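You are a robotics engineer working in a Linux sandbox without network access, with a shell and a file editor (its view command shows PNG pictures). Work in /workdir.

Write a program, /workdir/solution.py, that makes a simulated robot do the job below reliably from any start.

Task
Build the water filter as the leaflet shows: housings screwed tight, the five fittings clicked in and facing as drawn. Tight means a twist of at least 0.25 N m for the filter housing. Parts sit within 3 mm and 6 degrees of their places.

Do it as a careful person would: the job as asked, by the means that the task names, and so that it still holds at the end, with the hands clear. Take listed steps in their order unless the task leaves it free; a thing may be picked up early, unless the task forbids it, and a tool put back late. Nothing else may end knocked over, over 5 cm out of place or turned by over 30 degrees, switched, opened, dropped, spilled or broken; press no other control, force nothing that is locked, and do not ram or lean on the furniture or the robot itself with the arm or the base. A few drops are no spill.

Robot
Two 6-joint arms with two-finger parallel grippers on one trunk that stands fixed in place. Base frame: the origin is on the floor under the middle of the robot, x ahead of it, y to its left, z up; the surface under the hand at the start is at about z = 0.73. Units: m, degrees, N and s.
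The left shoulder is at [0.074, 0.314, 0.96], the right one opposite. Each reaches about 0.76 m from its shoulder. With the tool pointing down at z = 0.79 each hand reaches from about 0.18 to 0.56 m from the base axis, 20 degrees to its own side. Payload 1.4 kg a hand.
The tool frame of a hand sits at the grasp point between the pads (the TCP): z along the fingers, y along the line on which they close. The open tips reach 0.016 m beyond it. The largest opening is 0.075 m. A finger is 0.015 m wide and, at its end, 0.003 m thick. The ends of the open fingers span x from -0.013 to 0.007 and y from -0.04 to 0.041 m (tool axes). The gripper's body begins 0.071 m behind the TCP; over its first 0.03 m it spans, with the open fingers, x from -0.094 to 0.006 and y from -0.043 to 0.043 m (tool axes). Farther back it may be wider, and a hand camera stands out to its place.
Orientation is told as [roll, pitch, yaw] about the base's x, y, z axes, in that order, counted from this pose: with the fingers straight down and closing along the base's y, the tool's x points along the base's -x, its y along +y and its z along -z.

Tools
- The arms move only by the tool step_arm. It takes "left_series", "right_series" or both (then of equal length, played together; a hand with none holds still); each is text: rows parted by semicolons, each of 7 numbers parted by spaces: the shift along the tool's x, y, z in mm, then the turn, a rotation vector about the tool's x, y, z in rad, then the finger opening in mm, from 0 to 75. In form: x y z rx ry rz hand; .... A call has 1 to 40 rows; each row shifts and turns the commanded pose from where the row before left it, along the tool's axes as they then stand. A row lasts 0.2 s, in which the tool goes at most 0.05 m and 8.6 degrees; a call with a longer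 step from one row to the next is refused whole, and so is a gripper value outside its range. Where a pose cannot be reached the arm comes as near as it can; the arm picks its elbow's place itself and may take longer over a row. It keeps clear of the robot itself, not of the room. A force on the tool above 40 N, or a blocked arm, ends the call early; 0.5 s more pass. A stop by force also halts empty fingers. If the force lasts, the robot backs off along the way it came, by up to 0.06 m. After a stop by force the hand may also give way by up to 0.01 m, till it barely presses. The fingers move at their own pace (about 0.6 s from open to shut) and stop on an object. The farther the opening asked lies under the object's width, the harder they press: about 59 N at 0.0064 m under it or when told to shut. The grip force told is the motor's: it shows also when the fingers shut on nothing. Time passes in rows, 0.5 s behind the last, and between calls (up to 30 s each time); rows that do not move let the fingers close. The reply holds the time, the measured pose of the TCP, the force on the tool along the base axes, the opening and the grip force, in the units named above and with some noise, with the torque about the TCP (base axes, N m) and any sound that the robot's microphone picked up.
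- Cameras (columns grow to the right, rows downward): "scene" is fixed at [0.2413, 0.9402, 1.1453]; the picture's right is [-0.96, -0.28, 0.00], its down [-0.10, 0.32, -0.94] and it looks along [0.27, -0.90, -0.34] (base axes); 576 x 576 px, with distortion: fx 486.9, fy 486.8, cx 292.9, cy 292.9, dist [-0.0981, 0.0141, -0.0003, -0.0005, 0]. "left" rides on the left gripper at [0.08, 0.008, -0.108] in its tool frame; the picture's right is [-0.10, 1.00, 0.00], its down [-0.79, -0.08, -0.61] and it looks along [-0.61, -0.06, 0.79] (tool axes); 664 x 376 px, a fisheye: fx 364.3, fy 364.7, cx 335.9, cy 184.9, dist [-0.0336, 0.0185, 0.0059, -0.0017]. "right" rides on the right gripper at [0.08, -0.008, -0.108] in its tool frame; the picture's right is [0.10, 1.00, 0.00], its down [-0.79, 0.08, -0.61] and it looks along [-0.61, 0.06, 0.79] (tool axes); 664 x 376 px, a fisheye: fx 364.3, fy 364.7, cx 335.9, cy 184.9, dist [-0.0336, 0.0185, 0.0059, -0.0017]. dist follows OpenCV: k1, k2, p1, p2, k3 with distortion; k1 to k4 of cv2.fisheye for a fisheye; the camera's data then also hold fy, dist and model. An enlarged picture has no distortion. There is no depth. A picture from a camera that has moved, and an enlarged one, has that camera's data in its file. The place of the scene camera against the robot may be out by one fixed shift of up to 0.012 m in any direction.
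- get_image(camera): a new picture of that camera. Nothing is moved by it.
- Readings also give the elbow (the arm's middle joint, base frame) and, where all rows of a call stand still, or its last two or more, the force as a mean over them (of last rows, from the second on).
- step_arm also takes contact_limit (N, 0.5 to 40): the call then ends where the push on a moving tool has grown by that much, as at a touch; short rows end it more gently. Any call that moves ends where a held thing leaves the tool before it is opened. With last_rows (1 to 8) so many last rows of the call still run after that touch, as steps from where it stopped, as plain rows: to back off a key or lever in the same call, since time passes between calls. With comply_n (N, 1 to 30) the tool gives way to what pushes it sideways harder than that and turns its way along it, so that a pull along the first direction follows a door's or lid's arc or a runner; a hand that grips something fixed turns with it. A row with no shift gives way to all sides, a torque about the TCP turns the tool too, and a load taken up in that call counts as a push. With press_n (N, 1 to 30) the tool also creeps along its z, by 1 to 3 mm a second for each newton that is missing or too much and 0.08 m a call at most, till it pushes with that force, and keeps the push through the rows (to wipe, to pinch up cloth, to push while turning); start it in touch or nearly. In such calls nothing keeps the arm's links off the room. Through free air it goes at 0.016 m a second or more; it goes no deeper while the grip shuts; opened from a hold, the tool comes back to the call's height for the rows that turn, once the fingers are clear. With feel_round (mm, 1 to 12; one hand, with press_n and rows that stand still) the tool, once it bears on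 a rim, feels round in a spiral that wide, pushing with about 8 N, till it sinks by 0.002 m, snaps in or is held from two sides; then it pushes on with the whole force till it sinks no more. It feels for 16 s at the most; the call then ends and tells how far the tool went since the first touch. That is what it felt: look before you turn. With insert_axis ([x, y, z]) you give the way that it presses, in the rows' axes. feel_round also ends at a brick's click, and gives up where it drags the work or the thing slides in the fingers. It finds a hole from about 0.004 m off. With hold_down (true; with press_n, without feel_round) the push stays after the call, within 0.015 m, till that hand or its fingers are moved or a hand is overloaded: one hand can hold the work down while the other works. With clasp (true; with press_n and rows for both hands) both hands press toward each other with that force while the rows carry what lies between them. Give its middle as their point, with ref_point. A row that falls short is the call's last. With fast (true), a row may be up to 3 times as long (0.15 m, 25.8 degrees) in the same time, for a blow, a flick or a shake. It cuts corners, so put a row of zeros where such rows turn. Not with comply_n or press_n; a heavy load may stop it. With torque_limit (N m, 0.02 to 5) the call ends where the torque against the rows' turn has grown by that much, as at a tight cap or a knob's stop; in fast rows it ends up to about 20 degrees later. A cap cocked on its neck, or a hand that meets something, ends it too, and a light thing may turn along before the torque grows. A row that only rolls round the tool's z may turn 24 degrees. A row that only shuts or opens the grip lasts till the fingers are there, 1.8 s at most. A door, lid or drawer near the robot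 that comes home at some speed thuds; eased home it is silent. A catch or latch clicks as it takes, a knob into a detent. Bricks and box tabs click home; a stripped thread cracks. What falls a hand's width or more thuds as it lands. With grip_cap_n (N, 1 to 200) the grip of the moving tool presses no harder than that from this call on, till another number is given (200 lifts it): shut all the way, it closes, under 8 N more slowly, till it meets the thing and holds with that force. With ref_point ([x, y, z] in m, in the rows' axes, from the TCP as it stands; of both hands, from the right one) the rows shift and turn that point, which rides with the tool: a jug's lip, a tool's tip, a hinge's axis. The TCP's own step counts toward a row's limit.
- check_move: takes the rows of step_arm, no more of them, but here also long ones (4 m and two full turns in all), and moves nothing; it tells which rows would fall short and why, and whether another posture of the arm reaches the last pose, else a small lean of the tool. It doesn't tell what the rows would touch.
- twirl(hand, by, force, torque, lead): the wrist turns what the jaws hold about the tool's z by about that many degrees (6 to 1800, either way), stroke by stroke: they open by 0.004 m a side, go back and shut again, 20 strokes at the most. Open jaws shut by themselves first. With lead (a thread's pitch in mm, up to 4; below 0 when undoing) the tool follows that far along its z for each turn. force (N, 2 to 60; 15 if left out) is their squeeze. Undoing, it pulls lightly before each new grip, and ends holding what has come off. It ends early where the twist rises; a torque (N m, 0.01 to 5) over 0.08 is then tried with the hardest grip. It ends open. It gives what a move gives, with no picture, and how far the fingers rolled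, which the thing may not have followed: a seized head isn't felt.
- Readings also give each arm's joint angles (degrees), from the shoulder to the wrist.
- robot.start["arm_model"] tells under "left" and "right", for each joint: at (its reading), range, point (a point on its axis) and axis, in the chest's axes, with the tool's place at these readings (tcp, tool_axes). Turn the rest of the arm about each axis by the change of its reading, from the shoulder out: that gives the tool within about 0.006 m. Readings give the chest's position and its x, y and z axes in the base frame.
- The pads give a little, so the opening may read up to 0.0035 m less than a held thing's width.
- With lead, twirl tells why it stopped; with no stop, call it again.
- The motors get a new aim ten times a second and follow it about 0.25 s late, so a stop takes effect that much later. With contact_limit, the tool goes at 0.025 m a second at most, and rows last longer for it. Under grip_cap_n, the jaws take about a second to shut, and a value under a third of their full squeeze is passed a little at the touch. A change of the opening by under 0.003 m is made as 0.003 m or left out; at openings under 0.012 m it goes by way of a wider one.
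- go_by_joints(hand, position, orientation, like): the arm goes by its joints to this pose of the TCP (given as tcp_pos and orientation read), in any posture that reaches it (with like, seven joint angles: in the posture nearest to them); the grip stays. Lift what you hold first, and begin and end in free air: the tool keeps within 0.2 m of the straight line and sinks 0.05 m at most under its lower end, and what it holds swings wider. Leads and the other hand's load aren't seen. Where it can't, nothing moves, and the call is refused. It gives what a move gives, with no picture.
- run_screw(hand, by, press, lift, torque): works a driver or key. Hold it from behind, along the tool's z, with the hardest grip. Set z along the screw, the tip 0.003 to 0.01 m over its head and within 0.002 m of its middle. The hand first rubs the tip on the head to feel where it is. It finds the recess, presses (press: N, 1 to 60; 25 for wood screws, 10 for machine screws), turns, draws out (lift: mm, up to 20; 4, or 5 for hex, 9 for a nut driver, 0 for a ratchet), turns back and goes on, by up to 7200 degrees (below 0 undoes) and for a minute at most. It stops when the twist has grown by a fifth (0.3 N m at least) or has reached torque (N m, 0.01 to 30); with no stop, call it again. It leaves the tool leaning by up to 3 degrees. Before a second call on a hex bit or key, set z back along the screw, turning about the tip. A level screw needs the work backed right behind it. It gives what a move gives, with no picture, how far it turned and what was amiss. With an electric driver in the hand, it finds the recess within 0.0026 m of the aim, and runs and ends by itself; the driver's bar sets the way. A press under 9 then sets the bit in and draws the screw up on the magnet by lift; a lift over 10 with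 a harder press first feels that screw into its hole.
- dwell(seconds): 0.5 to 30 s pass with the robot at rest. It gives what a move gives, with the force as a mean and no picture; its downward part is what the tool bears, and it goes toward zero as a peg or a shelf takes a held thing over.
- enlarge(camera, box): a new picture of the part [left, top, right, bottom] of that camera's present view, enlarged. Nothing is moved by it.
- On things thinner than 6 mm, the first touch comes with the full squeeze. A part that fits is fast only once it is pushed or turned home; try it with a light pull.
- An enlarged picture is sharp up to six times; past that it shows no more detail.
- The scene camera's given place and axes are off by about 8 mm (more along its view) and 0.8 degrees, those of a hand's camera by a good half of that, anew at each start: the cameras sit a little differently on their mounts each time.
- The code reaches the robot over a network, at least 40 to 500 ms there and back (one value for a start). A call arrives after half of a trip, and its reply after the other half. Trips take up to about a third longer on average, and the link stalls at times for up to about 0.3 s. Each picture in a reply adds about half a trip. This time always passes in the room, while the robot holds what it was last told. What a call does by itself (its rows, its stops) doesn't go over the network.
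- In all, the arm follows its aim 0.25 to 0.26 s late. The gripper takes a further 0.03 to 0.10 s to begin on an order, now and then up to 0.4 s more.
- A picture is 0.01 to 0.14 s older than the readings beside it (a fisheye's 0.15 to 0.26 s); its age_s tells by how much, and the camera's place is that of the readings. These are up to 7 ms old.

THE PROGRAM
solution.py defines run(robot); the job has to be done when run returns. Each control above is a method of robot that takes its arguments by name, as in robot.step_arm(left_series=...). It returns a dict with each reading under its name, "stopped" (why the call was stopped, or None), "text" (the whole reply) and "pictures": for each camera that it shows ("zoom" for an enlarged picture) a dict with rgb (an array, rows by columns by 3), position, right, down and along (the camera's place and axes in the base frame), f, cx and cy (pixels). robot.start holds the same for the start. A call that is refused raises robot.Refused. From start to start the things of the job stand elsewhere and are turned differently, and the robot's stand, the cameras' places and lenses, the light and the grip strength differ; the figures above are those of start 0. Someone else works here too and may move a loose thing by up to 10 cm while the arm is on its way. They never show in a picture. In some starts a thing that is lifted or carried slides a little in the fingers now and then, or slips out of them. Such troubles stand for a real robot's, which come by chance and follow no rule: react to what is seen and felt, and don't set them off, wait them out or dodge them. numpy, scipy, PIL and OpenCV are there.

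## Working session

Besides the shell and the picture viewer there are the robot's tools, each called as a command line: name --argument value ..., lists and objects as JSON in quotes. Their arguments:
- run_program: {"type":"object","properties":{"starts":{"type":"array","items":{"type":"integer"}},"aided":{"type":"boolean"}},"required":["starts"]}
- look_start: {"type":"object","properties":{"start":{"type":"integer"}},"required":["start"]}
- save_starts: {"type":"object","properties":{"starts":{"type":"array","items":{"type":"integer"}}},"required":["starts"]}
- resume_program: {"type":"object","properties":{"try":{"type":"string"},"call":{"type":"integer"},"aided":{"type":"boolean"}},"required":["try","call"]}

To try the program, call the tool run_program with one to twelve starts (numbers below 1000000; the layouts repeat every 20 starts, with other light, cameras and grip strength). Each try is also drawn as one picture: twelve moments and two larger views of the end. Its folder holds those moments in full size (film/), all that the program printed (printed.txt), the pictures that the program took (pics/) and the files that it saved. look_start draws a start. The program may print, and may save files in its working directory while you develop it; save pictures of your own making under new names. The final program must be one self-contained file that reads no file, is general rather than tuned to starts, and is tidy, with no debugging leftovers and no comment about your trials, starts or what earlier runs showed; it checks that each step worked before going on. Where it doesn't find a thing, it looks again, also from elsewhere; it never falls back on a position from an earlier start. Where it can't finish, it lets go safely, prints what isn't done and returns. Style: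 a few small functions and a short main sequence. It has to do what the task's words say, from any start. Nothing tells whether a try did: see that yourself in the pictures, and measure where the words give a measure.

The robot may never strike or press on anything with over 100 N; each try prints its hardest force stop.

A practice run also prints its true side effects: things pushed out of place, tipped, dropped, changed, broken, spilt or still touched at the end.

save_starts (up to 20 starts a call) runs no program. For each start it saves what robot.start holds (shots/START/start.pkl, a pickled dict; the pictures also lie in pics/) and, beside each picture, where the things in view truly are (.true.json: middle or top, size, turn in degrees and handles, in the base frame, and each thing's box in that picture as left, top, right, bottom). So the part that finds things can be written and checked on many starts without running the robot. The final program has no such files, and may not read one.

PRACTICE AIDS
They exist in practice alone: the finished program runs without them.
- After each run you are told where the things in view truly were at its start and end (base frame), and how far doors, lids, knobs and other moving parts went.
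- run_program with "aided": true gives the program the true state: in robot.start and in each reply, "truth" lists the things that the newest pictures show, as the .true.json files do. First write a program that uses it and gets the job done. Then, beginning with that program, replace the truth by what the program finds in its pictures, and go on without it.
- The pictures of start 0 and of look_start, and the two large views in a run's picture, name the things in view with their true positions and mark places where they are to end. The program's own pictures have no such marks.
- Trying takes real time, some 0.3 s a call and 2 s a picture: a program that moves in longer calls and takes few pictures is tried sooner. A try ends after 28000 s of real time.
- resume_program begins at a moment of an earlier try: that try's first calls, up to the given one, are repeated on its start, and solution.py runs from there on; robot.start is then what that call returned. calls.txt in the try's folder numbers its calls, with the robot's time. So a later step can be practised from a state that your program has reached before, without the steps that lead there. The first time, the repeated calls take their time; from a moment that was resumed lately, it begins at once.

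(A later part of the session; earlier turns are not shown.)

```bash
cd /workdir && tail -n 8 src/s1.py; head -n 5 src/s2.py; cat src/s3.py src/s4.py
```

```text
    return np.concatenate(scores)


def grid(*ranges):
    """All combinations of steps, each range given as (extent to either side, spacing)."""
    return np.array(list(itertools.product(*(np.arange(-(e // s), e // s + 1) * s for e, s in ranges))), float)


# ---------------------------------------------------------------- the robot's build

CHEST = frame((0, 0, 960))
DOWNWARD = frame(turn=(0, 180, 0))
LINKS = [((20, 0, 0), (0, 1, 0)), ((0, 0, 264), (0, 1, 0)), ((-60, 0, 245), (0, 1, 0))]
# ---------------------------------------------------------------- the parts

COLLARS = [frame((34.5, y, 0)) for y in (85, 0, -85)]
PORTS = [frame((-45.5, y, 0)) for y in (122, 60, 0, -60, -122)]
BOARD = -30
HEADINGS = range(-90, 91, 10)

# Colours: the logarithms of red and of blue over green, how far off they may be, and the range of brightness.
ANY, BLACK, GREY = (0, 0, 9, 0, 256), (0, -0.05, 0.3, 0, 90), (0, -0.03, 0.2, 100, 256)
BLUE, GREEN, RED = (-0.45, 0.42, 0.38, 0, 256), (-0.7, -0.45, 0.38, 0, 256), (0.9, -0.1, 0.48, 0, 256)
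YELLOW, ORANGE, CREAM = (0.1, -0.9, 0.38, 0, 256), (0.48, -0.96, 0.4, 0, 256), (0.08, -0.25, 0.3, 100, 256)

# How far a part may lie from where it is thought to be: shifts and turns, in the hand's axes if it is held.
ROUGH = (5, 5, 0.5, 0.2, 0.2, 4)
STANDING = (1.2, 1.2, 0.5, 0.2, 0.2, 2)
HELD = (2, 0.7, 2, 1, 1.2, 1)
LOOSELY_HELD = (2, 0.7, 2, 3, 2, 3)
SEATED = (0.4, 0.4, 1.5, 0.8, 0.8, 5)
FIXED = (0.001,) * 6


def base_shape():
    shape = Shape().box((-77.5, -145, -26.5), (77.5, 145, 0), 5)
    for at in PORTS:
        shape.circle(6.2, 0, at)
    for at in COLLARS:
        shape.turned([(22.85, 0), (22.85, 13.5)], 19.3, at).turned([(5.4, 0), (5.4, 22.5), (3.9, 24)], at=at)
        shape.loop(carry(at, [(-49.8, -27.2, 0), (-37.6, -27.2, 0), (-37.6, 27.2, 0), (-49.8, 27.2, 0)]))
    return shape


def brace_shape():
    shape = Shape().box((-14, -105, 0), (14, 105, 12))
    for y in (-85, 0, 85):
        shape.circle(6.8, 12, frame((0, y, 0)))
    return shape


def fitting(*profile):
    """A fitting's round body on its stem."""
    return Shape().turned([(5.6, -14), (5.6, 0)]).turned(profile)


def tap_shape():
    shape = fitting((9.5, 0), (9.5, 22))
    bend = [(0, 31 * (np.cos(angle) - 1), 106 + 30 * np.sin(angle)) for angle in np.linspace(0, np.pi, 9)]
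    pipe = np.array([(0, 0, 22), *bend, (0, -62, 94.5)])
    for start, way in zip(pipe, np.diff(pipe, axis=0)):
        at = frame(start, (np.degrees(np.arctan2(-way[1], way[2])), 0, 0))
        shape.turned([(5.95, 0), (5.95, np.linalg.norm(way))], at=at, rims=False)
    return shape.circle(5.95, 0, frame(pipe[-1]))


def elbow_shape():
    nozzle = [(7.2, 10), (7.2, 24.1), (7.8, 24.1), (7.8, 28.9)]
    return fitting((9.8, 0), (9.8, 30)).turned(nozzle, at=frame((0, 0, 21.6), (-90, 0, 0)))


@dataclass(eq=False)
class Kind:
    """Heights are those of a part's own origin, counted from the base's top."""
    shape: Shape
    paint: tuple = ANY  # its colour
    spot: tuple = (0, 0, 15)  # a point that shows this colour
    turns: tuple = (0,)  # the ways it may face
    stands: float = -14  # where it waits
    mouth: float = 14  # where it meets its socket
    seat: float = 0  # where it ends
    depth: float = 4  # how far it has to sink from the mouth to be surely in
    grips: tuple = ()  # where the TCP may go, seen along the hand's heading
    leans: tuple = ()
    headings: range = HEADINGS
    width: float = 0  # between the pads
    gape: float = 20  # how much wider the fingers come
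    squeeze: float = 40
    held: tuple = HELD
    push: float = 0  # how hard its stem may have to be pushed into its port
    in_port: "Kind" = None  # how it is gripped once it stands in its port, if not in the same way


BASE = Kind(base_shape(), turns=range(-30, 31, 5), stands=0)
RING = Kind(Shape().turned([(28.9, 0.7), (28.9, 4.6)], 23.4), stands=-22, mouth=13.5, grips=[(-5, 26, 18.2)],
            leans=(28, 32, 36), headings=range(-10, 11, 10), width=5, gape=13, squeeze=20, held=LOOSELY_HELD)
CARTRIDGE = Kind(Shape().turned([(17.1, 0), (17.1, 6.3), (17.1, 84.7), (17.1, 91.2), (5.2, 91.2), (5.2, 101)]),
                 spot=(0, 0, 50), stands=BOARD, mouth=24, depth=3,
                 grips=[(-4, 0, 64)], leans=(28, 34, 40), width=34, squeeze=25)
CAP = Kind(Shape().turned([(20, 0), (20, 10.7), (17, 15.2)]), GREEN, (0, 0, 10), stands=BOARD, mouth=102, seat=91.5,
           depth=3, grips=[(-6, 0, 17.5)], leans=(28, 34, 40), width=40, squeeze=20)
HOUSING = Kind(Shape().turned([(27.35, 0), (27.35, 114), (20, 118.4), (5.7, 118.4), (5.7, 132)]), BLUE, (0, 0, 70),
               stands=BOARD, mouth=14.5, seat=5, depth=1.3,
               grips=[(-3, 0, z) for z in (60, 78, 94)], leans=(47, 55, 62, 69), width=54.5)
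BRACE = Kind(brace_shape(), GREY, (0, 42, 12), range(-90, 90, 10), stands=BOARD, mouth=137, seat=123.4, depth=3,
             grips=[(-42, 0, 17)], leans=(35, 40, 45), headings=range(-90, 91, 180), width=28, squeeze=60)
GAUGE = Kind(fitting((18.5, 9.1), (18.5, 24.7)).circle(16.9, 24.7), GREY, (6, 6, 25),
             grips=[(-4, 0, 24)], leans=(35, 40, 45, 50), width=37, push=30)
DRAIN = Kind(fitting((10.92, 0.6), (10.92, 17.3), (9.6, 18.3)), RED,
             grips=[(-8, 0, 19)], leans=(30, 35, 40, 45), width=21.6, push=34)
VALVE = Kind(fitting((10.5, 0), (10.5, 8.5)).box((-5.1, -18.5, 9.2), (5.1, 18.5, 23.8), 2.5), YELLOW, (0, 0, 20),
             range(-90, 90, 30), grips=[(-5, 0, 24)], leans=(30, 35, 40, 45), headings=range(1), width=37, push=34)
ELBOW = Kind(elbow_shape(), GREY, (0, 0, 24), range(-180, 180, 30),
             grips=[(-9, 0, 22)], leans=(42, 45, 48), headings=range(77, 78), width=19.6, push=4)
ELBOW.in_port = replace(ELBOW, grips=[(-4, 9.5, 24)], leans=(30, 35, 40, 45), headings=range(1), width=38.7, push=34)
TAP = Kind(tap_shape(), turns=range(-180, 180, 15), grips=[(-5, 0, 42)], leans=(55, 58), headings=range(-30, 1, 10),
           width=11.5, squeeze=50, held=LOOSELY_HELD, push=38)
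SPOUT = replace(TAP, grips=[(-54, 0, 124)], leans=(26, 30), headings=range(90, 91), gape=45, squeeze=200, push=0,
                in_port=TAP)


class Part:
    """A thing of the job. Its place is told against the base, or against the hand that holds it."""

    def __init__(self, name, kind, socket=None, place=None):
        self.name, self.kind, self.shape, self.socket = name, kind, kind.shape, socket
        self.hand, self.place, self.spread, self.share, self.home = None, place, STANDING, 0, None

    @property
    def goal(self):
        return raised(self.socket, self.kind.seat)

    @property
    def pose(self):
        return self.hand.pose @ self.place if self.hand else self.place

    def pass_to(self, hand, spread):
        pose = self.pose
        self.hand, self.place, self.spread = hand, inverse(hand.pose) @ pose if hand else pose, spread

    def edges_in(self, picture, blockers, pose=None):
        """The edges that it shows; a stem is hidden unless it is held."""
        edges = picture.visible(self.shape, self.pose if pose is None else pose, blockers)
        return edges if self.hand or self.kind is BASE else edges[edges[:, 2] > -0.1]

    def moved(self, step):
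        """Its place after a small step. A held part turns about the pads; a round one shows no turn of its own."""
        place = frame(step[:3], step[3:]) @ self.place if self.hand else nudged(self.place, step)
        return place if len(self.kind.turns) > 1 else turned_by(place, -yaw_of(inverse(self.place) @ place))


# ---------------------------------------------------------------- the bench


NARROW, WIDE = (10, 8, 6, 4, 3, 2), (24, 20, 16, 12, 9, 6, 4, 3, 2)
# What may be wrong when the models do not fit a picture, and by how much each has to mend the fit to be believed.
SUSPECTS = {"nothing": 0, "depth": 0.03, "place": 0.2, "arms": 0.1}


class Bench:
    """What is known of the base, the parts and the two hands."""

    def __init__(self, robot):
        self.sounds = []
        self.left, self.right = self.arms = Arm(robot, "left", self.sounds), Arm(robot, "right", self.sounds)
        self.base, self.parts = Part("base", BASE, place=np.eye(4)), []
        self.base.spread = FIXED
        self.berth = 215  # how far apart the hands' middles are kept

    def blockers(self, but, viewer):
        """All that may hide a part from an arm's camera."""
        things = [(part.shape, part.pose, 1) for part in [self.base, *self.parts] if part is not but]
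        things += [(gripper(round(arm.width)), arm.pose, 2) for arm in self.arms]
        return things + [(CAMERA_BODY, self.other(viewer).pose, 2)]

    def snapshot(self):
        return [(thing, vars(thing).copy()) for thing in (*self.arms, self.base, *self.parts)]

    @staticmethod
    def restore(snapshot):
        for thing, values in snapshot:
            vars(thing).update(values)

    def observe(self, arms, parts=()):
        """Take a picture with each arm, and fit the arms' errors and the parts' places to them all at once.
        Each part, the base too, is left with the share of its edges that were met."""
        pictures, parts = [arm.picture() for arm in arms], [self.base, *parts]
        before, tries, expected, misfits = self.snapshot(), [], 20, []
        for suspect, handicap in SUSPECTS.items():
            self.restore(before)
            trials = [(part, self.shifts(part, suspect, len(arms))) for part in parts if part.hand or part in misfits]
            moved = [self.find_shift(arms, pictures, part, shifts) for part, shifts in trials if len(shifts)]
            if suspect in ("depth", "place") and not any(moved):
                continue
            for arm in arms * (suspect == "arms"):
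                arm.doubt = arm.doubt + np.diag(np.r_[4, 4, 0, 0, 0, 1, np.zeros(12), np.full(6, 0.3)] ** 2)
            start = np.zeros(24 * len(arms) + 6 * len(parts))
            if suspect == "arms":
                start[:24 * len(arms)] = np.ravel([self.best_guess(*view) for view in zip(arms, pictures)])
            met = self.match(arms, pictures, parts, NARROW, start)
            hits, count = met[min(1, len(parts) - 1)::len(parts)].sum(0)
            expected, misfits = max(expected, count), [part for part in parts if part.share < 0.45]
            tries.append((share_of(met) + (1.5 * hits - 0.5 * count) / expected - handicap, self.snapshot()))
            if all(hit > (0.65 if len(parts) > 1 else 0.85) * count for hit, count in met if count > 15):
                break
        self.restore(max(tries, key=lambda entry: entry[0])[1])
        shares = [part.share for part in parts]
        if max(shares) < 0.45:
            self.restore(before)
        for part, share in zip(parts, shares):
            part.share = share
        for arm, picture in zip(arms, pictures):
            picture.pose, picture.blockers = arm.pose @ arm.mount, [(gripper(round(arm.width)), arm.pose, 2)]
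        return pictures

    def shifts(self, part, suspect, views):
        """Where to look for a part that does not fit. If it stands, it may be a little aside. If it is held,
        it may have slid down, and its own hand's camera is a poor judge of how far away it is."""
        if suspect == "place" and part.hand:
            return np.outer(range(0, 46, 3), (0, 0, -1))
        if suspect == "place" and part.spread == STANDING:
            return grid((8, 2), (8, 2), (0, 1))
        if suspect == "depth" and part.hand and views > 1:
            sight = part.pose[:3, 3] - (part.hand.pose @ part.hand.mount)[:3, 3]
            return np.outer(range(-18, 19, 2), sight / np.linalg.norm(sight))
        return []

    def find_shift(self, arms, pictures, part, shifts):
        """Move a part by that one of the shifts which suits the pictures best, and tell whether it has moved."""
        poses, scores = [frame(shift) @ part.pose for shift in shifts], np.zeros(len(shifts))
        for arm, picture in zip(arms, pictures):
            picture.pose, blockers = arm.pose @ arm.mount, self.blockers(part, arm)
            sets = [part.edges_in(picture, blockers, pose) for pose in poses]
            sets = sets if shifts[:, :2].any() else [edges[np.abs(edges[:, 5]) < 0.5] for edges in sets]
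            scores += np.array([edge_scores(picture, edges, (inverse(picture.pose) @ pose)[None], 3)[0]
                                * min(len(edges), 30) ** 0.5 if len(edges) else 0 for edges, pose in zip(sets, poses)])
        best = scores.argmax()
        part.place = inverse(part.hand.pose) @ poses[best] if part.hand else poses[best]
        return shifts[best].any()

    def best_guess(self, arm, picture):
        """Of many likely changes to an arm's errors, the one with which the base suits its picture best."""
        steps = np.random.default_rng(0).multivariate_normal(np.zeros(24), arm.doubt, 600) * np.c_[0:1:600j] ** 0.2
        picture.pose = arm.pose @ arm.mount
        edges = self.base.edges_in(picture, self.blockers(self.base, arm))
        seen = inverse([arm.pose_with(arm.errors + step) @ arm.mount for step in steps])
        return steps[edge_scores(picture, edges[::1 + len(edges) // 200], seen, 3).argmax() if len(edges) > 20 else 0]

    def match(self, arms, pictures, parts, reaches, start=None):
        errors, places = [arm.errors for arm in arms], [part.place for part in parts]
        cuts = np.cumsum([24] * len(arms) + [6] * len(parts))
        doubt = block_diag(*[arm.doubt for arm in arms], *[np.diag(part.spread) ** 2 for part in parts])

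        def apply(x):
            steps = np.split(x, cuts)
            for arm, error, step in zip(arms, errors, steps):
                arm.errors = error + step
            for part, place, step in zip(parts, places, steps[len(arms):]):
                part.place = place
                part.place = part.moved(step)
            for arm, picture in zip(arms, pictures):
                picture.pose = arm.pose @ arm.mount
            poses = [part.pose for part in parts]
            return [inverse(picture.pose) @ pose for picture in pictures for pose in poses]
        x = np.zeros(len(doubt)) if start is None else start
        for stage in (reaches, (3, 2, 2)):
            apply(x)
            sights = [(picture, part.edges_in(picture, self.blockers(part, arm)))
                      for arm, picture in zip(arms, pictures) for part in parts]
            x, rest, met = fit(sights, apply, doubt, x, stage)
        apply(x)
        for arm, cut in zip(arms, cuts):
            arm.doubt = rest[cut - 24:cut, cut - 24:cut]
        for k, part in enumerate(parts):
            part.share = share_of(met[k::len(parts)])
        return met

    def clicked(self):
        """Whether the fitting that is being put in has been heard to click, and not to pop out since."""
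        return self.sounds[-1:] == ["snap"]

    def other(self, arm):
        return self.right if arm is self.left else self.left

    def load(self, arm):
        return [part for part in self.parts if part.hand is arm]

    def beneath(self, part):
        """The other parts that have been put on this part's socket."""
        return [other for other in self.parts
                if other is not part and np.linalg.norm(other.pose[:2, 3] - part.socket[:2, 3]) < 10]

    def cloud(self, but=(), hands=()):
        """Points on all that is in the way, with hands at these poses."""
        points = [carry(part.pose, part.shape.skin) for part in [self.base, *self.parts] if part not in but]
        return np.vstack(points + [carry(pose, HAND_SKIN) for pose in hands])

    def surroundings(self, but, places):
        """The cloud for working at these places, without what the part there stands on."""
        cloud = self.cloud(but)
        for place in places:
            offset = cloud - place[:3, 3]
            cloud = cloud[(offset[:, 2] > 1) | (np.linalg.norm(offset, axis=1) > 60)]
        return cloud

    def room(self, pose, cloud, width, load=()):
        """How near a hand at this pose, and the parts it holds, come to the points of the cloud or the board."""
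        points = carry(inverse(pose), cloud)
        points = points[np.all(np.abs(points - (0, 0, -60)) < (140, 140, 180), axis=1)]
        solids = [(gripper(round(width)), np.eye(4)), (CAMERA_BODY, np.eye(4))]
        solids += [(part.shape, part.place) for part in load]
        gaps = [shape.distances(carry(inverse(at), points)).min(initial=99) for shape, at in solids]
        lows = [carry(pose, CAMERA_CORNERS)] + [carry(pose @ part.place, part.shape.edges[:, :3]) for part in load]
        return min(*gaps, np.vstack(lows)[:, 2].min() - BOARD)

    def comfort(self, arm, poses, cloud, width, push=0):
        """A mark for working at these poses: up to 0 where the joints and the hand have room to spare."""
        joints = [arm.joints_for(pose) for pose in poses]
        spare = min(map(leeway, joints))
        if spare < 2:
            return -np.inf
        room = min(self.room(pose, cloud, width) for pose in poses)
        twist = max(abs(angles[4] - 90) + abs(angles[5]) for angles in joints)
        strain = push * np.abs(levers(joints[0], arm.side) / STIFFNESS).max()
        faults = (40 - spare) / 8, (16 - room) / 3, twist / 50, abs(joints[0][0]) / 25, (strain - 22) / 2
        return -sum(max(0, fault) ** 2 for fault in faults)

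    def travel(self, arm, goal):
        """Take the hand to a pose over and round whatever is in the way."""
        if arm.adrift:
            arm.reset_aim()
        start, load, width = arm.pose, self.load(arm), max(arm.width, arm.opening)
        cloud = self.cloud(load, [self.other(arm).pose])
        least = min(20, *(self.room(pose, cloud, width, load) - 2 for pose in (start, goal)))
        spare = min(4, *(leeway(arm.joints_for(pose)) - 1 for pose in (start, goal)))
        low = min(start[2, 3], goal[2, 3])
        for rise, back in sorted(itertools.product(range(0, 241, 20), range(0, 201, 40)), key=sum):
            ends = [frame((-back, 0, max(0, low + rise - pose[2, 3]))) @ pose for pose in (start, goal)]
            route = [start, *ends, goal]
            if all(leeway(joints) > max(0, spare) for joints in arm.path(route, 40)) and all(
                    self.room(pose, cloud, width, load) > least for pose in along(route, 12)):
                return arm.move(*route[1:])
        raise Trouble(f"no free way for the {arm.name} hand")

    def watch(self, part, pose, hands):
        """Take the free hand to where its camera has a good second view of a part that the other hand brings to
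        a pose, clear of all the poses that this hand is to take, of which the first is the one to be watched."""
        arm, target = self.other(part.hand), carry(pose, (0, 0, 10))
        cloud, picture, views = self.cloud([], hands), Picture(arm.lens, None), []
        first = target - carry(hands[0] @ part.hand.mount, (0, 0, 0))
        things = [(thing.shape, thing.pose, 1) for thing in self.parts if not thing.hand]
        things += [(gripper(round(part.hand.width)), hands[0], 2), (CAMERA_BODY, hands[0], 2)]
        for lean, heading, distance in itertools.product((0, 20, 40), range(-100, 101, 10), range(210, 411, 50)):
            view = hand_pose((0, 0, 0), lean, heading)
            view = frame(target - carry(view @ arm.mount, (0, 0, distance))) @ view
            apart = min(np.linalg.norm(carry(view, HAND_MIDDLE) - carry(hand, HAND_MIDDLE)) for hand in hands)
            if leeway(arm.joints_for(view)) > 15 and apart > self.berth and self.room(view, cloud, OPEN) > 32:
                picture.pose, blockers = view @ arm.mount, things + [(gripper(OPEN), view, 2)]
                seen = len(picture.visible(part.shape, pose, blockers))
                base = len(picture.visible(BASE.shape, self.base.pose, blockers + [(part.shape, pose, 1)]))
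                across = np.linalg.norm(np.cross(first, picture.pose[:3, 2]))
                views.append((seen * base ** 0.5 * across ** 2 / distance, view))
        if not views:
            return []
        arm.opening = OPEN
        try:
            self.travel(arm, max(views, key=lambda entry: entry[0])[1])
        except Stopped:
            self.berth += 25
            self.park(arm)
            return self.watch(part, pose, hands)
        return [arm]

    def park(self, arm):
        rest = arm.own(hand_pose((300, 440 * arm.side, 980), 10, 10 * arm.side))
        if np.linalg.norm(between(rest, arm.pose)[:3]) > 50:
            self.travel(arm, rest)
```

```bash
cd /workdir && cat src/s5.py src/s6.py
```

```text
# ---------------------------------------------------------------- finding things

# Where a hand looks from: ahead of the robot, out to its own side of the base, height, lean and heading.
VIEWS = [(370, 70, 950, 7, -15), (330, 200, 950, 15, -35), (350, 290, 950, 0, -20), (410, 330, 950, 0, 0),
         (330, 360, 950, -8, 5)]
MORE_VIEWS = [(420, 150, 960, 10, 10), (300, 260, 950, -10, -10), (320, 420, 950, 10, -30), (320, 100, 950, 0, 0)]
TILE = grid((35, 5), (35, 5), (0, 1))


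def painted(picture, points, paint, slack):
    colours, shown = picture.colours(points)
    red, green, blue = np.log(colours + 8).T
    tinted = np.hypot(red - green - paint[0], blue - green - paint[1]) < paint[2] * slack
    return shown & tinted & (paint[3] / slack <= colours.max(1)) & (colours.max(1) < paint[4] * slack)


def likely_places(pictures, kind, extent, others=(), slack=1, blur=2):
    """Upright poses within this extent of the base, the one that suits the pictures' colours and edges best first."""
    found = []
    for middle in grid(*[(size, 75) for size in extent], (0, 1)) + (-30, 0, kind.stands):
        places = middle + TILE
        for other in others:
            places = places[other.shape.distances(carry(inverse(other.pose), places + (0, 0, 5))) > 6]
        near = [picture for picture in pictures if np.linalg.norm(picture.pose[:2, 3] - middle[:2]) < 420]
        for turn in kind.turns if len(places) else ():
            centre = frame(middle, (0, 0, turn))
            poses, scores = np.tile(centre, (len(places), 1, 1)), np.zeros(len(places))
            poses[:, :3, 3] = places
            for picture in near:
                right = painted(picture, places + centre[:3, :3] @ kind.spot, kind.paint, slack)
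                edges = picture.visible(kind.shape, centre) if right.any() else np.zeros((0, 6))
                edges = edges if kind is BASE else edges[edges[:, 2] > -0.1]
                if len(edges) > 12:
                    seen = inverse(picture.pose) @ poses[right]
                    scores[right] += edge_scores(picture, edges[::1 + len(edges) // 70], seen, blur)
            found.append((scores.max(), poses[scores.argmax()]))
    return [pose for score, pose in sorted(found, key=lambda entry: -entry[0]) if score > 0]


def find_base(bench, arm):
    """Look for the base with an arm whose errors are not known yet."""
    picture, before, tries = arm.picture(), bench.snapshot(), [(0.68, bench.snapshot())]
    for pose in likely_places([picture], BASE, (80, 230), blur=4)[:4]:
        bench.restore(before)
        arm.errors, arm.placed = np.r_[between(CHEST, inverse(pose) @ arm.own(CHEST)), arm.errors[6:]], True
        for reaches in (WIDE, NARROW):
            arm.doubt = np.diag(ERROR_SPREAD ** 2)
            bench.match([arm], [picture], [bench.base], reaches)
        tries.append((bench.base.share, bench.snapshot()))
    bench.restore(max(tries, key=lambda entry: entry[0])[1])


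def look_round(bench, views):
    """Pictures of the board from both hands, each with its true pose."""
    pictures = []
    for arm in bench.arms:
        bench.park(bench.other(arm))
        for ahead, out, height, lean, heading in views:
            beside = inverse(bench.left.own(np.eye(4)))[1, 3] + out * arm.side
            with suppress(Trouble):
                bench.travel(arm, arm.own(hand_pose((ahead, beside, height), lean, heading * arm.side)))
            if not arm.placed and arm.find_mount() > 0.6:
                find_base(bench, arm)
            if arm.placed:
                pictures += bench.observe([arm])
    return pictures


def measure(bench, part, pose, pictures):
    """Fit a standing part to earlier pictures, from this pose on.
    Returns the share of its edges that were met, how much evidence that is, and the pose found."""
    things = [(thing.shape, thing.pose, 1) for thing in (bench.base, *bench.parts)]
    part.place, part.spread = pose, STANDING
    for reaches in ((7, 5, 4), (3, 2, 2)):
        sights = [(picture, part.edges_in(picture, things + picture.blockers)) for picture in pictures]
        step, _, met = fit(sights, lambda x: [inverse(picture.pose) @ part.moved(x) for picture in pictures],
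                           np.diag(ROUGH) ** 2, reaches=reaches)
        part.place = part.moved(step)
    return share_of(met), met.sum(0) @ (1, -0.4), part.place


def locate(bench, part, pictures, slack, least):
    """Add a part to the bench if the pictures show one of its kind that is not known yet."""
    last, tries = part.place, []
    guesses = likely_places(pictures, part.kind, (150, 450), [bench.base, *bench.parts], slack)[:24]
    for pose in guesses if last is None else [upright(last), *guesses]:
        tries.append(measure(bench, part, pose, pictures))
        if len(tries) > 5 and max(share for share, _, _ in tries) > 0.7:
            break
    best = max(tries, key=lambda entry: entry[0], default=(0, 0, last))
    if best[0] > least - 0.1:
        facings = [measure(bench, part, frame(best[2][:3, 3], (0, 0, turn)), pictures) for turn in part.kind.turns]
        best = max(best, *facings, key=lambda entry: entry[1])
    part.share, part.place = best[0], best[2] if best[0] > least else last
    if part.share > least:
        bench.parts.append(part)


def search(bench, wanted):
    """Find the base and these parts. For any that are missed, allow for glare and look again from elsewhere."""
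    bench.parts, pictures = [part for part in bench.parts if part not in wanted], []
    for views, least in ((VIEWS, 0.62), (MORE_VIEWS, 0.48)):
        pictures += look_round(bench, views)
        for slack, part in itertools.product((1, 1.6, 2.5), wanted):
            if part not in bench.parts:
                locate(bench, part, pictures, slack, least)
        missing = ["base"] * (not all(arm.placed for arm in bench.arms))
        missing += [part.name for part in wanted if part not in bench.parts]
        if not missing:
            return
    raise Trouble("not found: " + ", ".join(missing))


# ---------------------------------------------------------------- taking and leaving


class Missing(Trouble):
    """A part is not where it was thought to be."""


def backed(pose, distance=45):
    """The hand's pose a little above this one and drawn back along the fingers."""
    return raised(pose, 10) @ frame((0, 0, -distance))


def carried_to(part, pose):
    """The hand's pose that brings the part it holds to this pose."""
    return pose @ inverse(part.place)


def height_over(part, pose):
    return part.pose[2, 3] - pose[2, 3]


@dataclass
class Hold:
    """A way to take a part, and how far round from its socket's axes the part is then set down."""
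    arm: Arm
    grasp: np.ndarray
    spin: float
    mark: float


def choose_hold(bench, part, goal, rise, spin_cost=0, roll=0):
    """The most comfortable way to take a part and to bring it down onto the goal from a height."""
    kind, start, holds = part.kind, upright(part.pose), []
    cloud, width = bench.surroundings([part, *bench.beneath(part)], [start, goal]), min(OPEN, kind.width + 16)
    for arm, grip, lean in itertools.product(bench.arms, kind.grips, kind.leans):
        def grasp(heading, roll=0):
            return frame(turn=(0, 0, heading)) @ frame(turn=(roll, 0, 0)) @ hand_pose(grip, lean)

        def marks(headings, poses_for, push=0):
            return {heading: bench.comfort(arm, poses_for(heading), cloud, width, push) for heading in headings}
        takes = marks(kind.headings, lambda heading: [start @ grasp(heading), backed(start @ grasp(heading))])
        if max(takes.values()) > -np.inf:
            sets = marks(HEADINGS if spin_cost < np.inf else kind.headings, lambda heading: [
                raised(goal, share * rise) @ grasp(heading, share * roll) for share in (0, 0.5, 1)], kind.push)
            for first, last in itertools.product(takes, sets):
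                mark = takes[first] + sets[last] - (spin_cost if last != first else 0)
                holds.append(Hold(arm, grasp(first), last - first, mark))
    if all(hold.mark == -np.inf for hold in holds):
        raise Trouble(f"the {part.name} is out of reach")
    return max(holds, key=lambda hold: hold.mark)


def grips(arm, kind):
    return abs(arm.width - kind.width) < 2.5 + 0.08 * kind.width


def check_grip(part):
    """Make sure that the fingers are still shut on the part."""
    if not grips(part.hand, part.kind):
        part.pass_to(None, STANDING)
        raise Missing(f"the {part.name} is not in the fingers")


def seize(bench, part, hold):
    """Shut the hand on a part."""
    arm, kind = hold.arm, part.kind
    bench.park(bench.other(arm))
    arm.opening = min(OPEN, kind.width + kind.gape)
    bench.travel(arm, backed(upright(part.pose) @ hold.grasp))
    bench.observe([arm], [part])
    if part.share < 0.4:
        raise Missing(f"the {part.name} is not where it was")
    arm.settle(upright(part.pose) @ hold.grasp, (2, 2, 1 if kind is RING else 2), 10)
    arm.grip(0, kind.squeeze)
    arm.drive([], 3)
    part.pass_to(arm, kind.held)
    if kind is not RING:
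        part.place[1, 3] = inverse(hold.grasp)[1, 3]
    part.home = upright(part.pose)
    check_grip(part)


def take(bench, part, hold):
    """Lift a part, and measure how it lies in the fingers."""
    seize(bench, part, hold)
    arm, gripped = hold.arm, part.place
    arm.move(raised(arm.pose, 20), pace=4)
    arm.move(raised(arm.pose, 20), pace=8)
    check_grip(part)
    bench.observe([arm], [part])
    if height_over(part, part.home) < 15:
        raise Trouble(f"the {part.name} does not come up")
    if np.linalg.norm(between(gripped, part.place)[:3]) > 10:
        raise Trouble(f"the {part.name} has slid in the fingers")


def leave(bench, part, pose, spread=SEATED):
    """Let go of a part that rests at about this pose, draw the hand back and look at it."""
    arm = part.hand
    arm.ease()
    part.hand, part.place, part.spread = None, pose, spread
    arm.grip(min(OPEN, part.kind.width + 14))
    arm.move(raised(arm.pose, 10), backed(arm.pose), pace=8)
    bench.observe([arm], [part])


def zigzag(arm, reach):
    """Points that sweep a patch from side to side. They work toward the shoulder: the other way, the wrist digs in."""
    count = np.arange(12 * reach + 7)
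    points = np.c_[reach - count / 6, reach * np.sin(np.pi * count / 3 + 0.5), 0 * count]
    return carry(frame(turn=(0, 0, -arm.side * arm.joints[0])), points)


def enter(bench, part, mouth, arms, marks=()):
    """Bring a held part down into its socket, which it meets at the pose mouth, by sliding it about on the rim.
    A stem catches in its hole rather than drops, so it is tried with a light push every so often."""
    arm = part.hand
    for reach in (0.5, 2.5, 2.5, 3.5, 2.5, 3.5, 5, 3.5, 5):
        arm.lower(carried_to(part, raised(mouth, 8)), 10)
        check_grip(part)
        bench.observe(arms, [part, *marks])
        offsets = zigzag(arm, reach)
        arm.settle(frame(offsets[0]) @ carried_to(part, raised(mouth, 2.5)), (1.3, 1.3, 2), 8)
        for first in range(0, len(offsets) - 1, 12):
            arm.rub(carried_to(part, raised(mouth, -1.5)), mouth[:3, 3], offsets[first:first + 13], 2.5)
            if part.kind.push:
                arm.push(raised(arm.pose, -5), mouth[:3, 3], 4)
            if height_over(part, mouth) < -part.kind.depth:
                return arm.ease()
        arm.ease()
        arm.move(raised(arm.pose, 10), pace=4)
    raise Trouble(f"the {part.name} does not go in")


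def bring(bench, part, goal, marks=(), watched=True, over=22):
    """Carry a held part to a height over the mouth of its socket and start it into it."""
    arm, mouth = part.hand, raised(goal, part.kind.mouth - part.kind.seat)
    hands = [carried_to(part, raised(mouth, z)) for z in (8, over / 2, over)] + [carried_to(part, goal)]
    bench.travel(arm, carried_to(part, raised(mouth, over)))
    arms = [arm] + (bench.watch(part, raised(mouth, 8), hands + [backed(hands[-1])]) if watched else [])
    check_grip(part)
    bench.observe(arms, [part, *marks])
    if over > 40:
        arm.settle(carried_to(part, raised(mouth, over - 20)), (1.5, 1.5, 3), 16)
        arm.move(carried_to(part, raised(mouth, 26)), pace=5)
        bench.observe(arms, [part, *marks])
    enter(bench, part, mouth, arms, marks)


def sink(part, goal):
    """Let a part down in its socket as far as it goes."""
    arm = part.hand
    arm.move(carried_to(part, raised(goal, -3)), pace=3, free=False)
    for force in (4, 8):
        if height_over(part, goal) > 2.5:
            check_grip(part)
            arm.push(carried_to(part, goal), goal[:3, 3], force)


def check_seated(part):
    if part.share < 0.45 or abs(height_over(part, part.goal)) > 2.5:
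        raise Trouble(f"the {part.name} is not seated")


def put_back(bench, part):
    """Stand a held part where it was taken from."""
    arm = part.hand
    check_grip(part)
    arm.ease()
    if np.linalg.norm(between(part.home, part.pose)[:3]) > 15:
        arm.move(raised(arm.pose, 20), pace=5)
        bench.travel(arm, carried_to(part, raised(part.home, 25)))
        bench.observe([arm], [part])
        if part.kind.push:
            enter(bench, part, raised(part.home, part.kind.mouth), [arm])
        else:
            arm.settle(carried_to(part, raised(part.home, 4)), (1.3, 1.3, 2), 20)
    sink(part, part.home)
    leave(bench, part, part.home, STANDING)
```

```bash
cd /workdir && cat src/s7.py; cat dev/mk.sh dev/sum.sh; cat dev/trace.py
```

```text
# ---------------------------------------------------------------- the steps of the leaflet


def hook_ring(bench, part, collar, side=1):
    """The ring is barely wider than its collar: hook its free side over the rim, pull it tight and let it fall.
    The collar's pose is turned to the hand's heading; side tells whether the ring's left or right wall is held."""
    arm, turn = part.hand, yaw_of(inverse(part.place))

    def hooked(pull, height, tilt):
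        ring = collar @ frame((0, side * (pull - 22.85), RING.mouth + height), (side * tilt, 0, 0))
        return carried_to(part, turned_by(ring @ frame((0, side * 23.7, 0)), -turn))
    bench.travel(arm, hooked(-7, 18, 20))
    for _ in range(6):
        check_grip(part)
        bench.observe([arm], [part])
        arm.settle(hooked(-7, -6, 20), (1, 2.5, 1.5), 22)
        arm.move(hooked(9, -6, 20), pace=3, free=False)
        fingertip = carry(inverse(part.place), FINGERTIP)[2]
        arm.move(hooked(9, -5.5 - fingertip, 7.5), pace=3, free=False)
        bench.observe([arm], [part])
        aside, ahead = (inverse(collar) @ part.pose)[:2, 3]
        if abs(aside) < 1.8 and 0.2 < side * ahead < 4:
            return leave(bench, part, part.goal, FIXED)
        arm.move(hooked(-3, 8, 12), hooked(-7, 18, 20), pace=6)
    raise Trouble(f"the {part.name} does not go over its collar")


def darkness(picture, pose, radius):
    """How much of a circle round a collar is dark, as far as the picture shows it."""
    def brightness(points):
        colours, shown = picture.colours(points)
        return colours[shown & ~BASE.shape.hides(points, picture.pose[:3, 3], 1)].max(1)
    circle = brightness(carry(pose, Shape().circle(radius, 2).edges[:, :3]))
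    beside = brightness(Shape().circle(37, 2, frame((*pose[:2, 3], 0))).edges[:, :3])
    return np.mean(circle < 0.35 * np.median(beside)) if min(len(circle), len(beside)) > 12 else 0


def press_ring(bench, arm, collar, force):
    """A falling ring may wedge at a slant: press it down with the fingers astride the collar, and look at it."""
    arm.opening, astride = 50.5, collar @ hand_pose((0, 0, 0), 32) @ frame(-FINGERTIP)
    bench.park(bench.other(arm))
    bench.travel(arm, raised(astride, 36))
    arm.settle(raised(astride, 22), (2.5, 1.2, 3), 14)
    arm.rub(astride, collar[:3, 3], np.outer((22, 19, 16, 13, 10, 8, 6, 5), (0, 0, 1)), force)
    arm.ease()
    arm.move(raised(astride, 22), backed(raised(astride, 12)), pace=6)
    return bench.observe([arm])[0]


def rehook_ring(bench, part, arm, collar, picture):
    """Take a ring by the side that hangs on the rim, and hook it on anew."""
    def hanging(way):
        side, turn = way
        return darkness(picture, turned_by(collar, turn) @ frame((0, -side, 8.5), (18 * side, 0, 0)), 26)

    def grasp(side, turn):
        return turned_by(collar, turn) @ hand_pose((-5, 24.5 * side, 34), 30)
    ways = itertools.product((1, -1), range(-30, 31, 15))
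    side, turn = max((way for way in ways if leeway(arm.joints_for(grasp(*way))) > 8), key=hanging, default=(1, 0))
    arm.opening = 17
    arm.settle(grasp(side, turn), (2, 1.5, 1), 20)
    arm.grip(0, RING.squeeze)
    place = inverse(arm.pose) @ turned_by(collar, turn) @ frame((0, -1.5 * side, 12.5), (9 * side, 0, 0))
    with suppress(Stopped):  # the ring may stay behind
        arm.move(raised(arm.pose, 20), pace=4)
    if grips(arm, RING):
        part.hand, part.place, part.spread = arm, place, RING.held
        hook_ring(bench, part, collar, side)


def fit_ring(bench, part):
    """Lay a ring round its collar, and make sure that it lies on the base all round."""
    hold = choose_hold(bench, part, raised(part.goal, RING.mouth), 25, roll=20)
    collar = turned_by(part.socket, yaw_of(hold.grasp) + hold.spin)
    if part.spread != FIXED:
        take(bench, part, hold)
        hook_ring(bench, part, collar)
    for turn, force in ((0, 2), (0, 6), (20, 7), (-20, 7), (0, 8), (20, 8), (-20, 8)):
        picture = press_ring(bench, hold.arm, turned_by(collar, turn), force)
        if darkness(picture, part.goal, 27.8) > 0.96:
            return
        if force > 2 and not turn:
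            rehook_ring(bench, part, hold.arm, collar, picture)
    raise Trouble(f"the {part.name} is not seated")


def fit_on_peg(bench, part):
    """Stand a cartridge on its spigot, or a cap on its cartridge."""
    marks, goal = [other for other in bench.beneath(part) if other.kind is not RING], part.goal
    for cartridge in marks:
        goal = frame((*carry(cartridge.pose, (0, 0, 100))[:2], part.kind.seat))
    hold = choose_hold(bench, part, goal, 40)
    take(bench, part, hold)
    goal = turned_by(goal, hold.spin)
    bring(bench, part, goal, marks, watched=False)
    sink(part, goal)
    leave(bench, part, goal)
    check_seated(part)


def landmarks(bench, part):
    """The cartridges and housings on the other collars: they stay in view where the base is hidden."""
    tallest = {}
    for other in sorted(bench.parts, key=lambda other: other.shape.skin[:, 2].max()):
        if other is not part and other.spread == SEATED and other.kind.stands == BOARD:
            tallest[round(other.pose[1, 3] / 85)] = other
    return [other for other in tallest.values() if other not in bench.beneath(part) or part.kind is BRACE]


def fit_housing(bench, part):
    """Lower a housing over its cartridge onto the start of its thread."""
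    hold = choose_hold(bench, part, raised(part.goal, 5), 120)
    take(bench, part, hold)
    goal = turned_by(part.goal, hold.spin)
    bring(bench, part, goal, landmarks(bench, part), over=116)
    hold.arm.push(carried_to(part, raised(goal, 6)), goal[:3, 3], 5)
    leave(bench, part, raised(goal, 7))
    if part.share < 0.45 or height_over(part, goal) > 9:
        raise Trouble(f"the {part.name} is not on its thread")


def choose_stroke(bench, part):
    """The arm, the lean and the headings with which a housing can be turned farthest in one stroke."""
    cloud, strokes = bench.cloud([part, *bench.beneath(part)]), []
    for arm, lean in itertools.product(bench.arms, (46, 52, 58)):
        def free(heading):
            pose = screwing_pose(part, lean, heading)
            return leeway(arm.joints_for(pose)) > 17 and bench.room(pose, cloud, 68) > 9
        runs = [list(run) for fits, run in itertools.groupby(range(90, -91, -5), free) if fits]
        strokes += [(arm, lean, run) for run in runs]
    if not strokes:
        raise Trouble(f"the {part.name} is out of reach")
    arm, lean, run = max(strokes, key=lambda stroke: len(stroke[2]))
    return arm, lean, run[max(0, len(run) - 21) // 2:][:21]


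def screwing_pose(part, lean, heading):
    return turned_by(part.socket, heading) @ hand_pose((-3, 0, 111), lean)


def tighten(bench, part):
    """Screw a housing down, stroke by stroke, till the twist has risen by well over 0.25 N m.
    The squeeze is kept so low that the pads slip before the thread comes to harm."""
    arm, lean, headings = choose_stroke(bench, part)
    first, last, heading = headings[0], headings[-1], headings[len(headings) // 2]

    def swing(start, end, down=0):
        steps = np.linspace(start, end, 2 + int(abs(end - start) / 8))[1:]
        arm.move(*[raised(screwing_pose(part, lean, step), -down) for step in steps], pace=45, free=not down)
        return arm.reply[f"{arm.name}_moment"][2]
    bench.park(bench.other(arm))
    arm.opening = 68
    bench.travel(arm, backed(screwing_pose(part, lean, heading)))
    bench.observe([arm], [part, *landmarks(bench, part)])
    arm.move(screwing_pose(part, lean, heading), pace=8)
    idle, turned, twist, squeeze = [], 0, 0, 21
    while twist < 0.4 and turned < 1700 and squeeze < 50:
        swing(heading, first)
        arm.grip(0, squeeze)
        heading, slips = first, 0
        while heading > last and twist < 0.4 and slips < 6:
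            step = min(heading - last, 3 if twist > 0.13 else 20 if turned > 800 else 100)
            reading = swing(heading, heading - step, down=2)
            twist = reading - np.median(idle) if idle else 0
            if twist < 0.13:
                idle.append(reading)
            else:
                slips += 1
            heading, turned = heading - step, turned + step
        squeeze += 7 * (slips == 6)
        arm.ease()
        arm.grip(66)
    arm.move(backed(arm.pose), pace=8)
    part.place = part.goal
    bench.observe([arm], [part, *landmarks(bench, part)])
    if twist < 0.4:
        raise Trouble(f"the {part.name} does not get tight")
    check_seated(part)


def fit_brace(bench, part):
    """The pegs are at the edge of the arms' reach, so the brace goes on tipped a little toward the robot."""
    goal = part.goal @ frame(turn=(0, -9, 0))
    part.place = turned_by(part.place, 180 * round(-yaw_of(part.place) / 180))
    hold = choose_hold(bench, part, goal, 30, spin_cost=np.inf)
    take(bench, part, hold)
    bring(bench, part, goal, landmarks(bench, part), over=18)
    sink(part, raised(part.goal @ frame(turn=(0, -5, 0)), 2))
    leave(bench, part, part.goal)
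    check_seated(part)


def start_fitting(bench, part):
    """Stand a fitting in its port. It stays in the hand unless it had to be brought turned aside."""
    hold = choose_hold(bench, part, part.goal, 35, spin_cost=15)
    take(bench, part, hold)
    bench.sounds.clear()
    goal = turned_by(part.goal, hold.spin)
    bring(bench, part, goal)
    part.home = raised(goal, 2.5)
    hold.arm.push(carried_to(part, part.home), goal[:3, 3], 4)
    if hold.spin:
        leave(bench, part, part.home)


def hold_in_port(bench, part, kind=None):
    """Take hold of a fitting that stands in its port."""
    part.kind = kind or part.kind.in_port or part.kind
    seize(bench, part, choose_hold(bench, part, raised(part.goal, height_over(part, part.goal)), 0, spin_cost=np.inf))


def turn_square(bench, part):
    """Turn a held fitting in its port to face as drawn.
    If it has clicked in, its catch has to let go first: it is twisted the way that the wrist has more room for."""
    arm, goal = part.hand, raised(part.goal, height_over(part, part.goal))

    def twisted(angle, start=yaw_of(part.pose)):
        return carried_to(part, turned_by(goal, start + angle))
    way = max((1, -1), key=lambda way: leeway(arm.joints_for(twisted(24 * way))))
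    for angle in range(8, 25, 2):
        if bench.clicked():
            arm.move(twisted(way * angle), pace=12, free=False)
    arm.move(carried_to(part, goal), pace=12, free=False)
    part.home = part.pose


def click_in(bench, part):
    """Push a fitting harder and harder till it is heard to click."""
    for force in (10, 24, 28, 32, 36, 38, 38):
        if bench.clicked():
            break
        if not part.hand:
            hold_in_port(bench, part)
            turn_square(bench, part)
        check_grip(part)
        if part.kind is TAP:  # its round column may twist between the pads
            bench.observe(bench.arms, [part])
        part.hand.push(carried_to(part, raised(part.goal, 2)), part.goal[:3, 3], force)
        if part.hand.adrift:
            leave(bench, part, raised(part.goal, 2))
    if part.hand:
        leave(bench, part, part.goal)
    if not bench.clicked():
        raise Trouble(f"the {part.name} does not click in")


def feel_facing(bench, part):
    """Chrome mirrors false edges, so the tap's facing is felt, with its spout between the pads."""
    hold_in_port(bench, part, SPOUT)
    part.hand.ease()
    x, y, _ = carry(inverse(part.goal), part.hand.pose[:3, 3])
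    part.place = inverse(part.hand.pose) @ turned_by(part.goal, np.degrees(np.arctan2(x, -y)))


def fit_fitting(bench, part):
    """Click a fitting in and make sure that it faces as drawn; else turn it and click it in anew."""
    for _ in range(3):
        click_in(bench, part)
        if part.name == "tap":
            feel_facing(bench, part)
        elif part.share > 0.45 and abs(yaw_of(part.pose)) > 4:
            hold_in_port(bench, part)
        square = not part.hand or abs(yaw_of(part.pose)) < 4.3
        if not square:
            turn_square(bench, part)
        if part.hand:
            leave(bench, part, part.goal)
        if square and bench.clicked():
            return
    raise Trouble(f"the {part.name} does not face as drawn")


# ---------------------------------------------------------------- the job


def clear_hands(bench):
    """Put down what is held, open the fingers and take both hands away."""
    for arm in bench.arms:
        for part in bench.load(arm):
            with suppress(Trouble):
                put_back(bench, part)
            part.pass_to(None, STANDING)
        with suppress(Trouble):
            arm.ease()
            arm.grip(min(OPEN, arm.width + 14))
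            arm.move(raised(arm.pose, 20), pace=5)
    for arm in bench.arms * 2:
        with suppress(Trouble):
            bench.park(arm)


def do(bench, step, part):
    """Do a step, with up to three fresh beginnings."""
    for left in (3, 2, 1, 0):
        try:
            return step(bench, part)
        except Trouble as trouble:
            if not left:
                raise
            print(f"Trying again: {trouble}.")
            clear_hands(bench)
            if isinstance(trouble, Missing):
                search(bench, [part])


def parts_of_the_kit():
    """All parts by name, those that are easiest to find first."""
    parts = [Part(f"{name} {k + 1}", kind) for name, kind in (("housing", HOUSING), ("cap", CAP)) for k in range(3)]
    parts += [Part(f"{name} cartridge", replace(CARTRIDGE, paint=paint), COLLARS[k])
              for name, paint, k in (("resin", ORANGE, 2), ("carbon", BLACK, 1), ("sediment", CREAM, 0))]
    parts += [Part(f"ring {k + 1}", RING) for k in range(3)] + [Part("brace", BRACE, COLLARS[1])]
    parts += [Part(name, kind, PORTS[k]) for name, kind, k in
              (("drain", DRAIN, 2), ("valve", VALVE, 3), ("gauge", GAUGE, 1), ("tap", TAP, 4), ("elbow", ELBOW, 0))]
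    return {part.name: part for part in parts}


def share_out(parts):
    """Give each of the parts that are alike a collar."""
    for kind in (RING, CAP):
        alike = sorted((part for part in parts if part.kind is kind), key=lambda part: part.pose[1, 3])
        for part, collar in zip(alike, COLLARS):
            part.socket = collar
    outer, middle, inner = sorted((part for part in parts if part.kind is HOUSING), key=lambda part: part.pose[1, 3])
    outer.socket, inner.socket, middle.socket = COLLARS


def steps_of_the_leaflet(parts):
    def in_turn(word):
        return sorted((part for part in parts.values() if word in part.name), key=lambda part: -part.socket[1, 3])
    steps = [(fit_ring, part) for part in in_turn("ring")]
    steps += [(fit_on_peg, part) for part in in_turn("cartridge") + in_turn("cap")]
    steps += [(step, part) for part in in_turn("housing") for step in (fit_housing, tighten)]
    steps += [(fit_brace, parts["brace"])]
    for name in ("drain", "valve", "gauge", "elbow", "tap"):
        steps += [(step, parts[name]) for step in (start_fitting, fit_fitting)]
    return steps


def run(robot):
    bench, parts = Bench(robot), parts_of_the_kit()
    steps = [(None, part) for part in parts.values()]
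    try:
        search(bench, list(parts.values()))
        share_out(parts.values())
        steps = steps_of_the_leaflet(parts)
        while steps:
            do(bench, *steps[0])
            steps.pop(0)
        print("The filter is built.")
    except (Trouble, robot.Refused) as trouble:
        print(f"Given up: {trouble}. Not fitted: {', '.join(dict.fromkeys(part.name for _, part in steps))}.")
    with suppress(Trouble, robot.Refused):
        clear_hands(bench)
#!/bin/bash
cd /workdir; cat src/s[1-9].py dev/hooks.py dev/common.py dev/trace.py "$@" > solution.py; OMP_NUM_THREADS=1 python3 -c "import solution"
#!/bin/bash
# per step: observations before entering / rubs, snap force, true yaw at leave
for d in /workdir/runs/$1*; do echo ${d##*/} $(awk '/^STEP (start|fit_)/{if(s&&(e>1||r>3))printf "%s:%d/%d ",s,e,r; s=$2;sub(/.*_/,"",s);e=0;r=0} / enter /{e++} /rub/{r++} /push.*snap/{printf "F%d ",-$3} END{if(e>1||r>3)printf "%s:%d/%d",s,e,r}' $d/out.txt) $(tail -1 $d/out.txt); grep -E '^(Trying|Given|GAVE|FINAL|VIEW|Traceback)|Error|stopped' $d/out.txt | cut -c1-${2:-130}; done
import sys,functools
SPY=[];OBS=[]
def _wrap():
    global press_ring,feel_facing,_obs,choose_hold,choose_stroke,do,locate,find_base,run,_run
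    _obs=obs=Bench.observe
    def observe(b,arms,parts=(),**k):
        st=state(b);A=[a.pose for a in arms];Q=[p.place for p in parts];pics=obs(b,arms,parts,**k);tag=sys._getframe(1).f_code.co_name
        print(' %d %s b%.2f'%(arms[0].robot.n,tag,b.base.share),*[f1(between(P,a.pose)[:3]) for P,a in zip(A,arms)],*['%s %.2f d%s at%s %s'%(p.name[:9],p.share,f1(between(q,p.place)[:3]),f1(pv(p.pose)),tr(b,p) or'') for p,q in list(zip(parts,Q))[:1]],*['%.2f'%p.share for p in parts[1:]],'w%.1f'%arms[0].width)
        for a,pic in zip(arms,pics):snap(a.robot,pic,(parts[0].name[:9] if parts else '')+'_'+tag+'_'+a.name[0],[(p.edges_in(pic,b.blockers(p,a)),p.pose) for p in[b.base,*parts]])
        OBS.append(dict(st=st,tag=tag,arms=[a.name for a in arms],parts=[p.name for p in parts],truth=arms[0].robot.truth,data=[{k:v for k,v in p.data.items() if k!='rgb'} for p in pics],png=[cv2.imencode('.png',np.ascontiguousarray(p.data['rgb']))[1] for p in pics],after=state(b)))
        return pics
    Bench.observe=observe
    mv=Arm.move
    def move(a,*g,**k):
        mv(a,*g,**k);tag=sys._getframe(1).f_code.co_name
        if k.get('free')==False:print('    ~',a.robot.n,tag,'%.0f'%yaw_of(g[-1]),f1(between(g[-1],a.pose)[:3]),'M',a.reply[a.name+'_moment'][2],'w%.1f'%a.width)
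    Arm.move=move
    rb=Arm.rub
    def rub(a,P,*g):
        rb(a,P,*g);print('    rub',a.robot.n,f1(between(P,a.pose)))
    Arm.rub=rub
    pu=Arm.push
    def push(a,P,pt,F):
        n=len(a.sounds);pu(a,P,pt,F);print('    push',a.robot.n,-F,f1(between(P,a.pose)),*a.sounds[n:])
    Arm.push=push
    wa=Bench.watch
    def watch(b,*a):
        r=wa(b,*a);print('  eye',f1(r[0].pose[:3,3]) if r else 'NONE');return r
    Bench.watch=watch
    ch,cs,d,lo,fb=choose_hold,choose_stroke,do,locate,find_base
    def choose_hold(b,part,*a,**k):
        h=ch(b,part,*a,**k)
        print('HOLD',part.name,h.arm.name,'z %.0f lean %.0f head %.0f spin %.0f mark %.1f'%(h.grasp[2,3],np.degrees(np.arccos(-h.grasp[2,2])),yaw_of(h.grasp),h.spin,h.mark))
        return h
    def choose_stroke(b,part):
        r=cs(b,part);print('STROKE',r[0].name,r[1],r[2][0],r[2][-1]);return r
    def do(b,step,part):
        r=b.left.robot;tag='%s_%s'%(step.__name__,part.name.replace(' ',''))
        b.left.drive([],1);save(b,tag);print('STEP',tag,'call',r.n,'t%.0f cpu%.0f'%(b.left.reply['clock'],time.process_time()))
        return d(b,step,part)
    def locate(b,part,pics,*sl):
        lo(b,part,pics,*sl);print('  found',part.name,'%.2f'%part.share,f1(pv(part.pose)[[0,1,5]]+(*O[:2],0)) if part in b.parts else 'NO')
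    def find_base(b,a):
        fb(b,a);print('  base',a.name,a.placed,'%.2f'%b.base.share,f1(a.errors[:12]))
    pr=press_ring
    def press_ring(b,a,c,f):
        r=pr(b,a,c,f);print('    down %.2f'%darkness(r,c,27.8),truth(SPY[0],'sealing',c[:3,3]+O));return r
    ff=feel_facing
    def feel_facing(b,p):
        ff(b,p);print('TOUCH %.1f'%yaw_of(p.pose))
    _run=run
    def run(robot,f=None):
        robot=Spy(robot);SPY[:]=[robot]
        try:(f or (globals().get('trial') or (carry_on if robot.start['clock']>1 else _run)))(robot)
        except Exception:print(traceback.format_exc())
        print('END t%.0f cpu%.0f'%(robot.last.get('clock',0),time.process_time()));pickle.dump(LOG,open('log.pkl','wb'));pickle.dump(OBS,open('obs.pkl','wb'))
_wrap()
```

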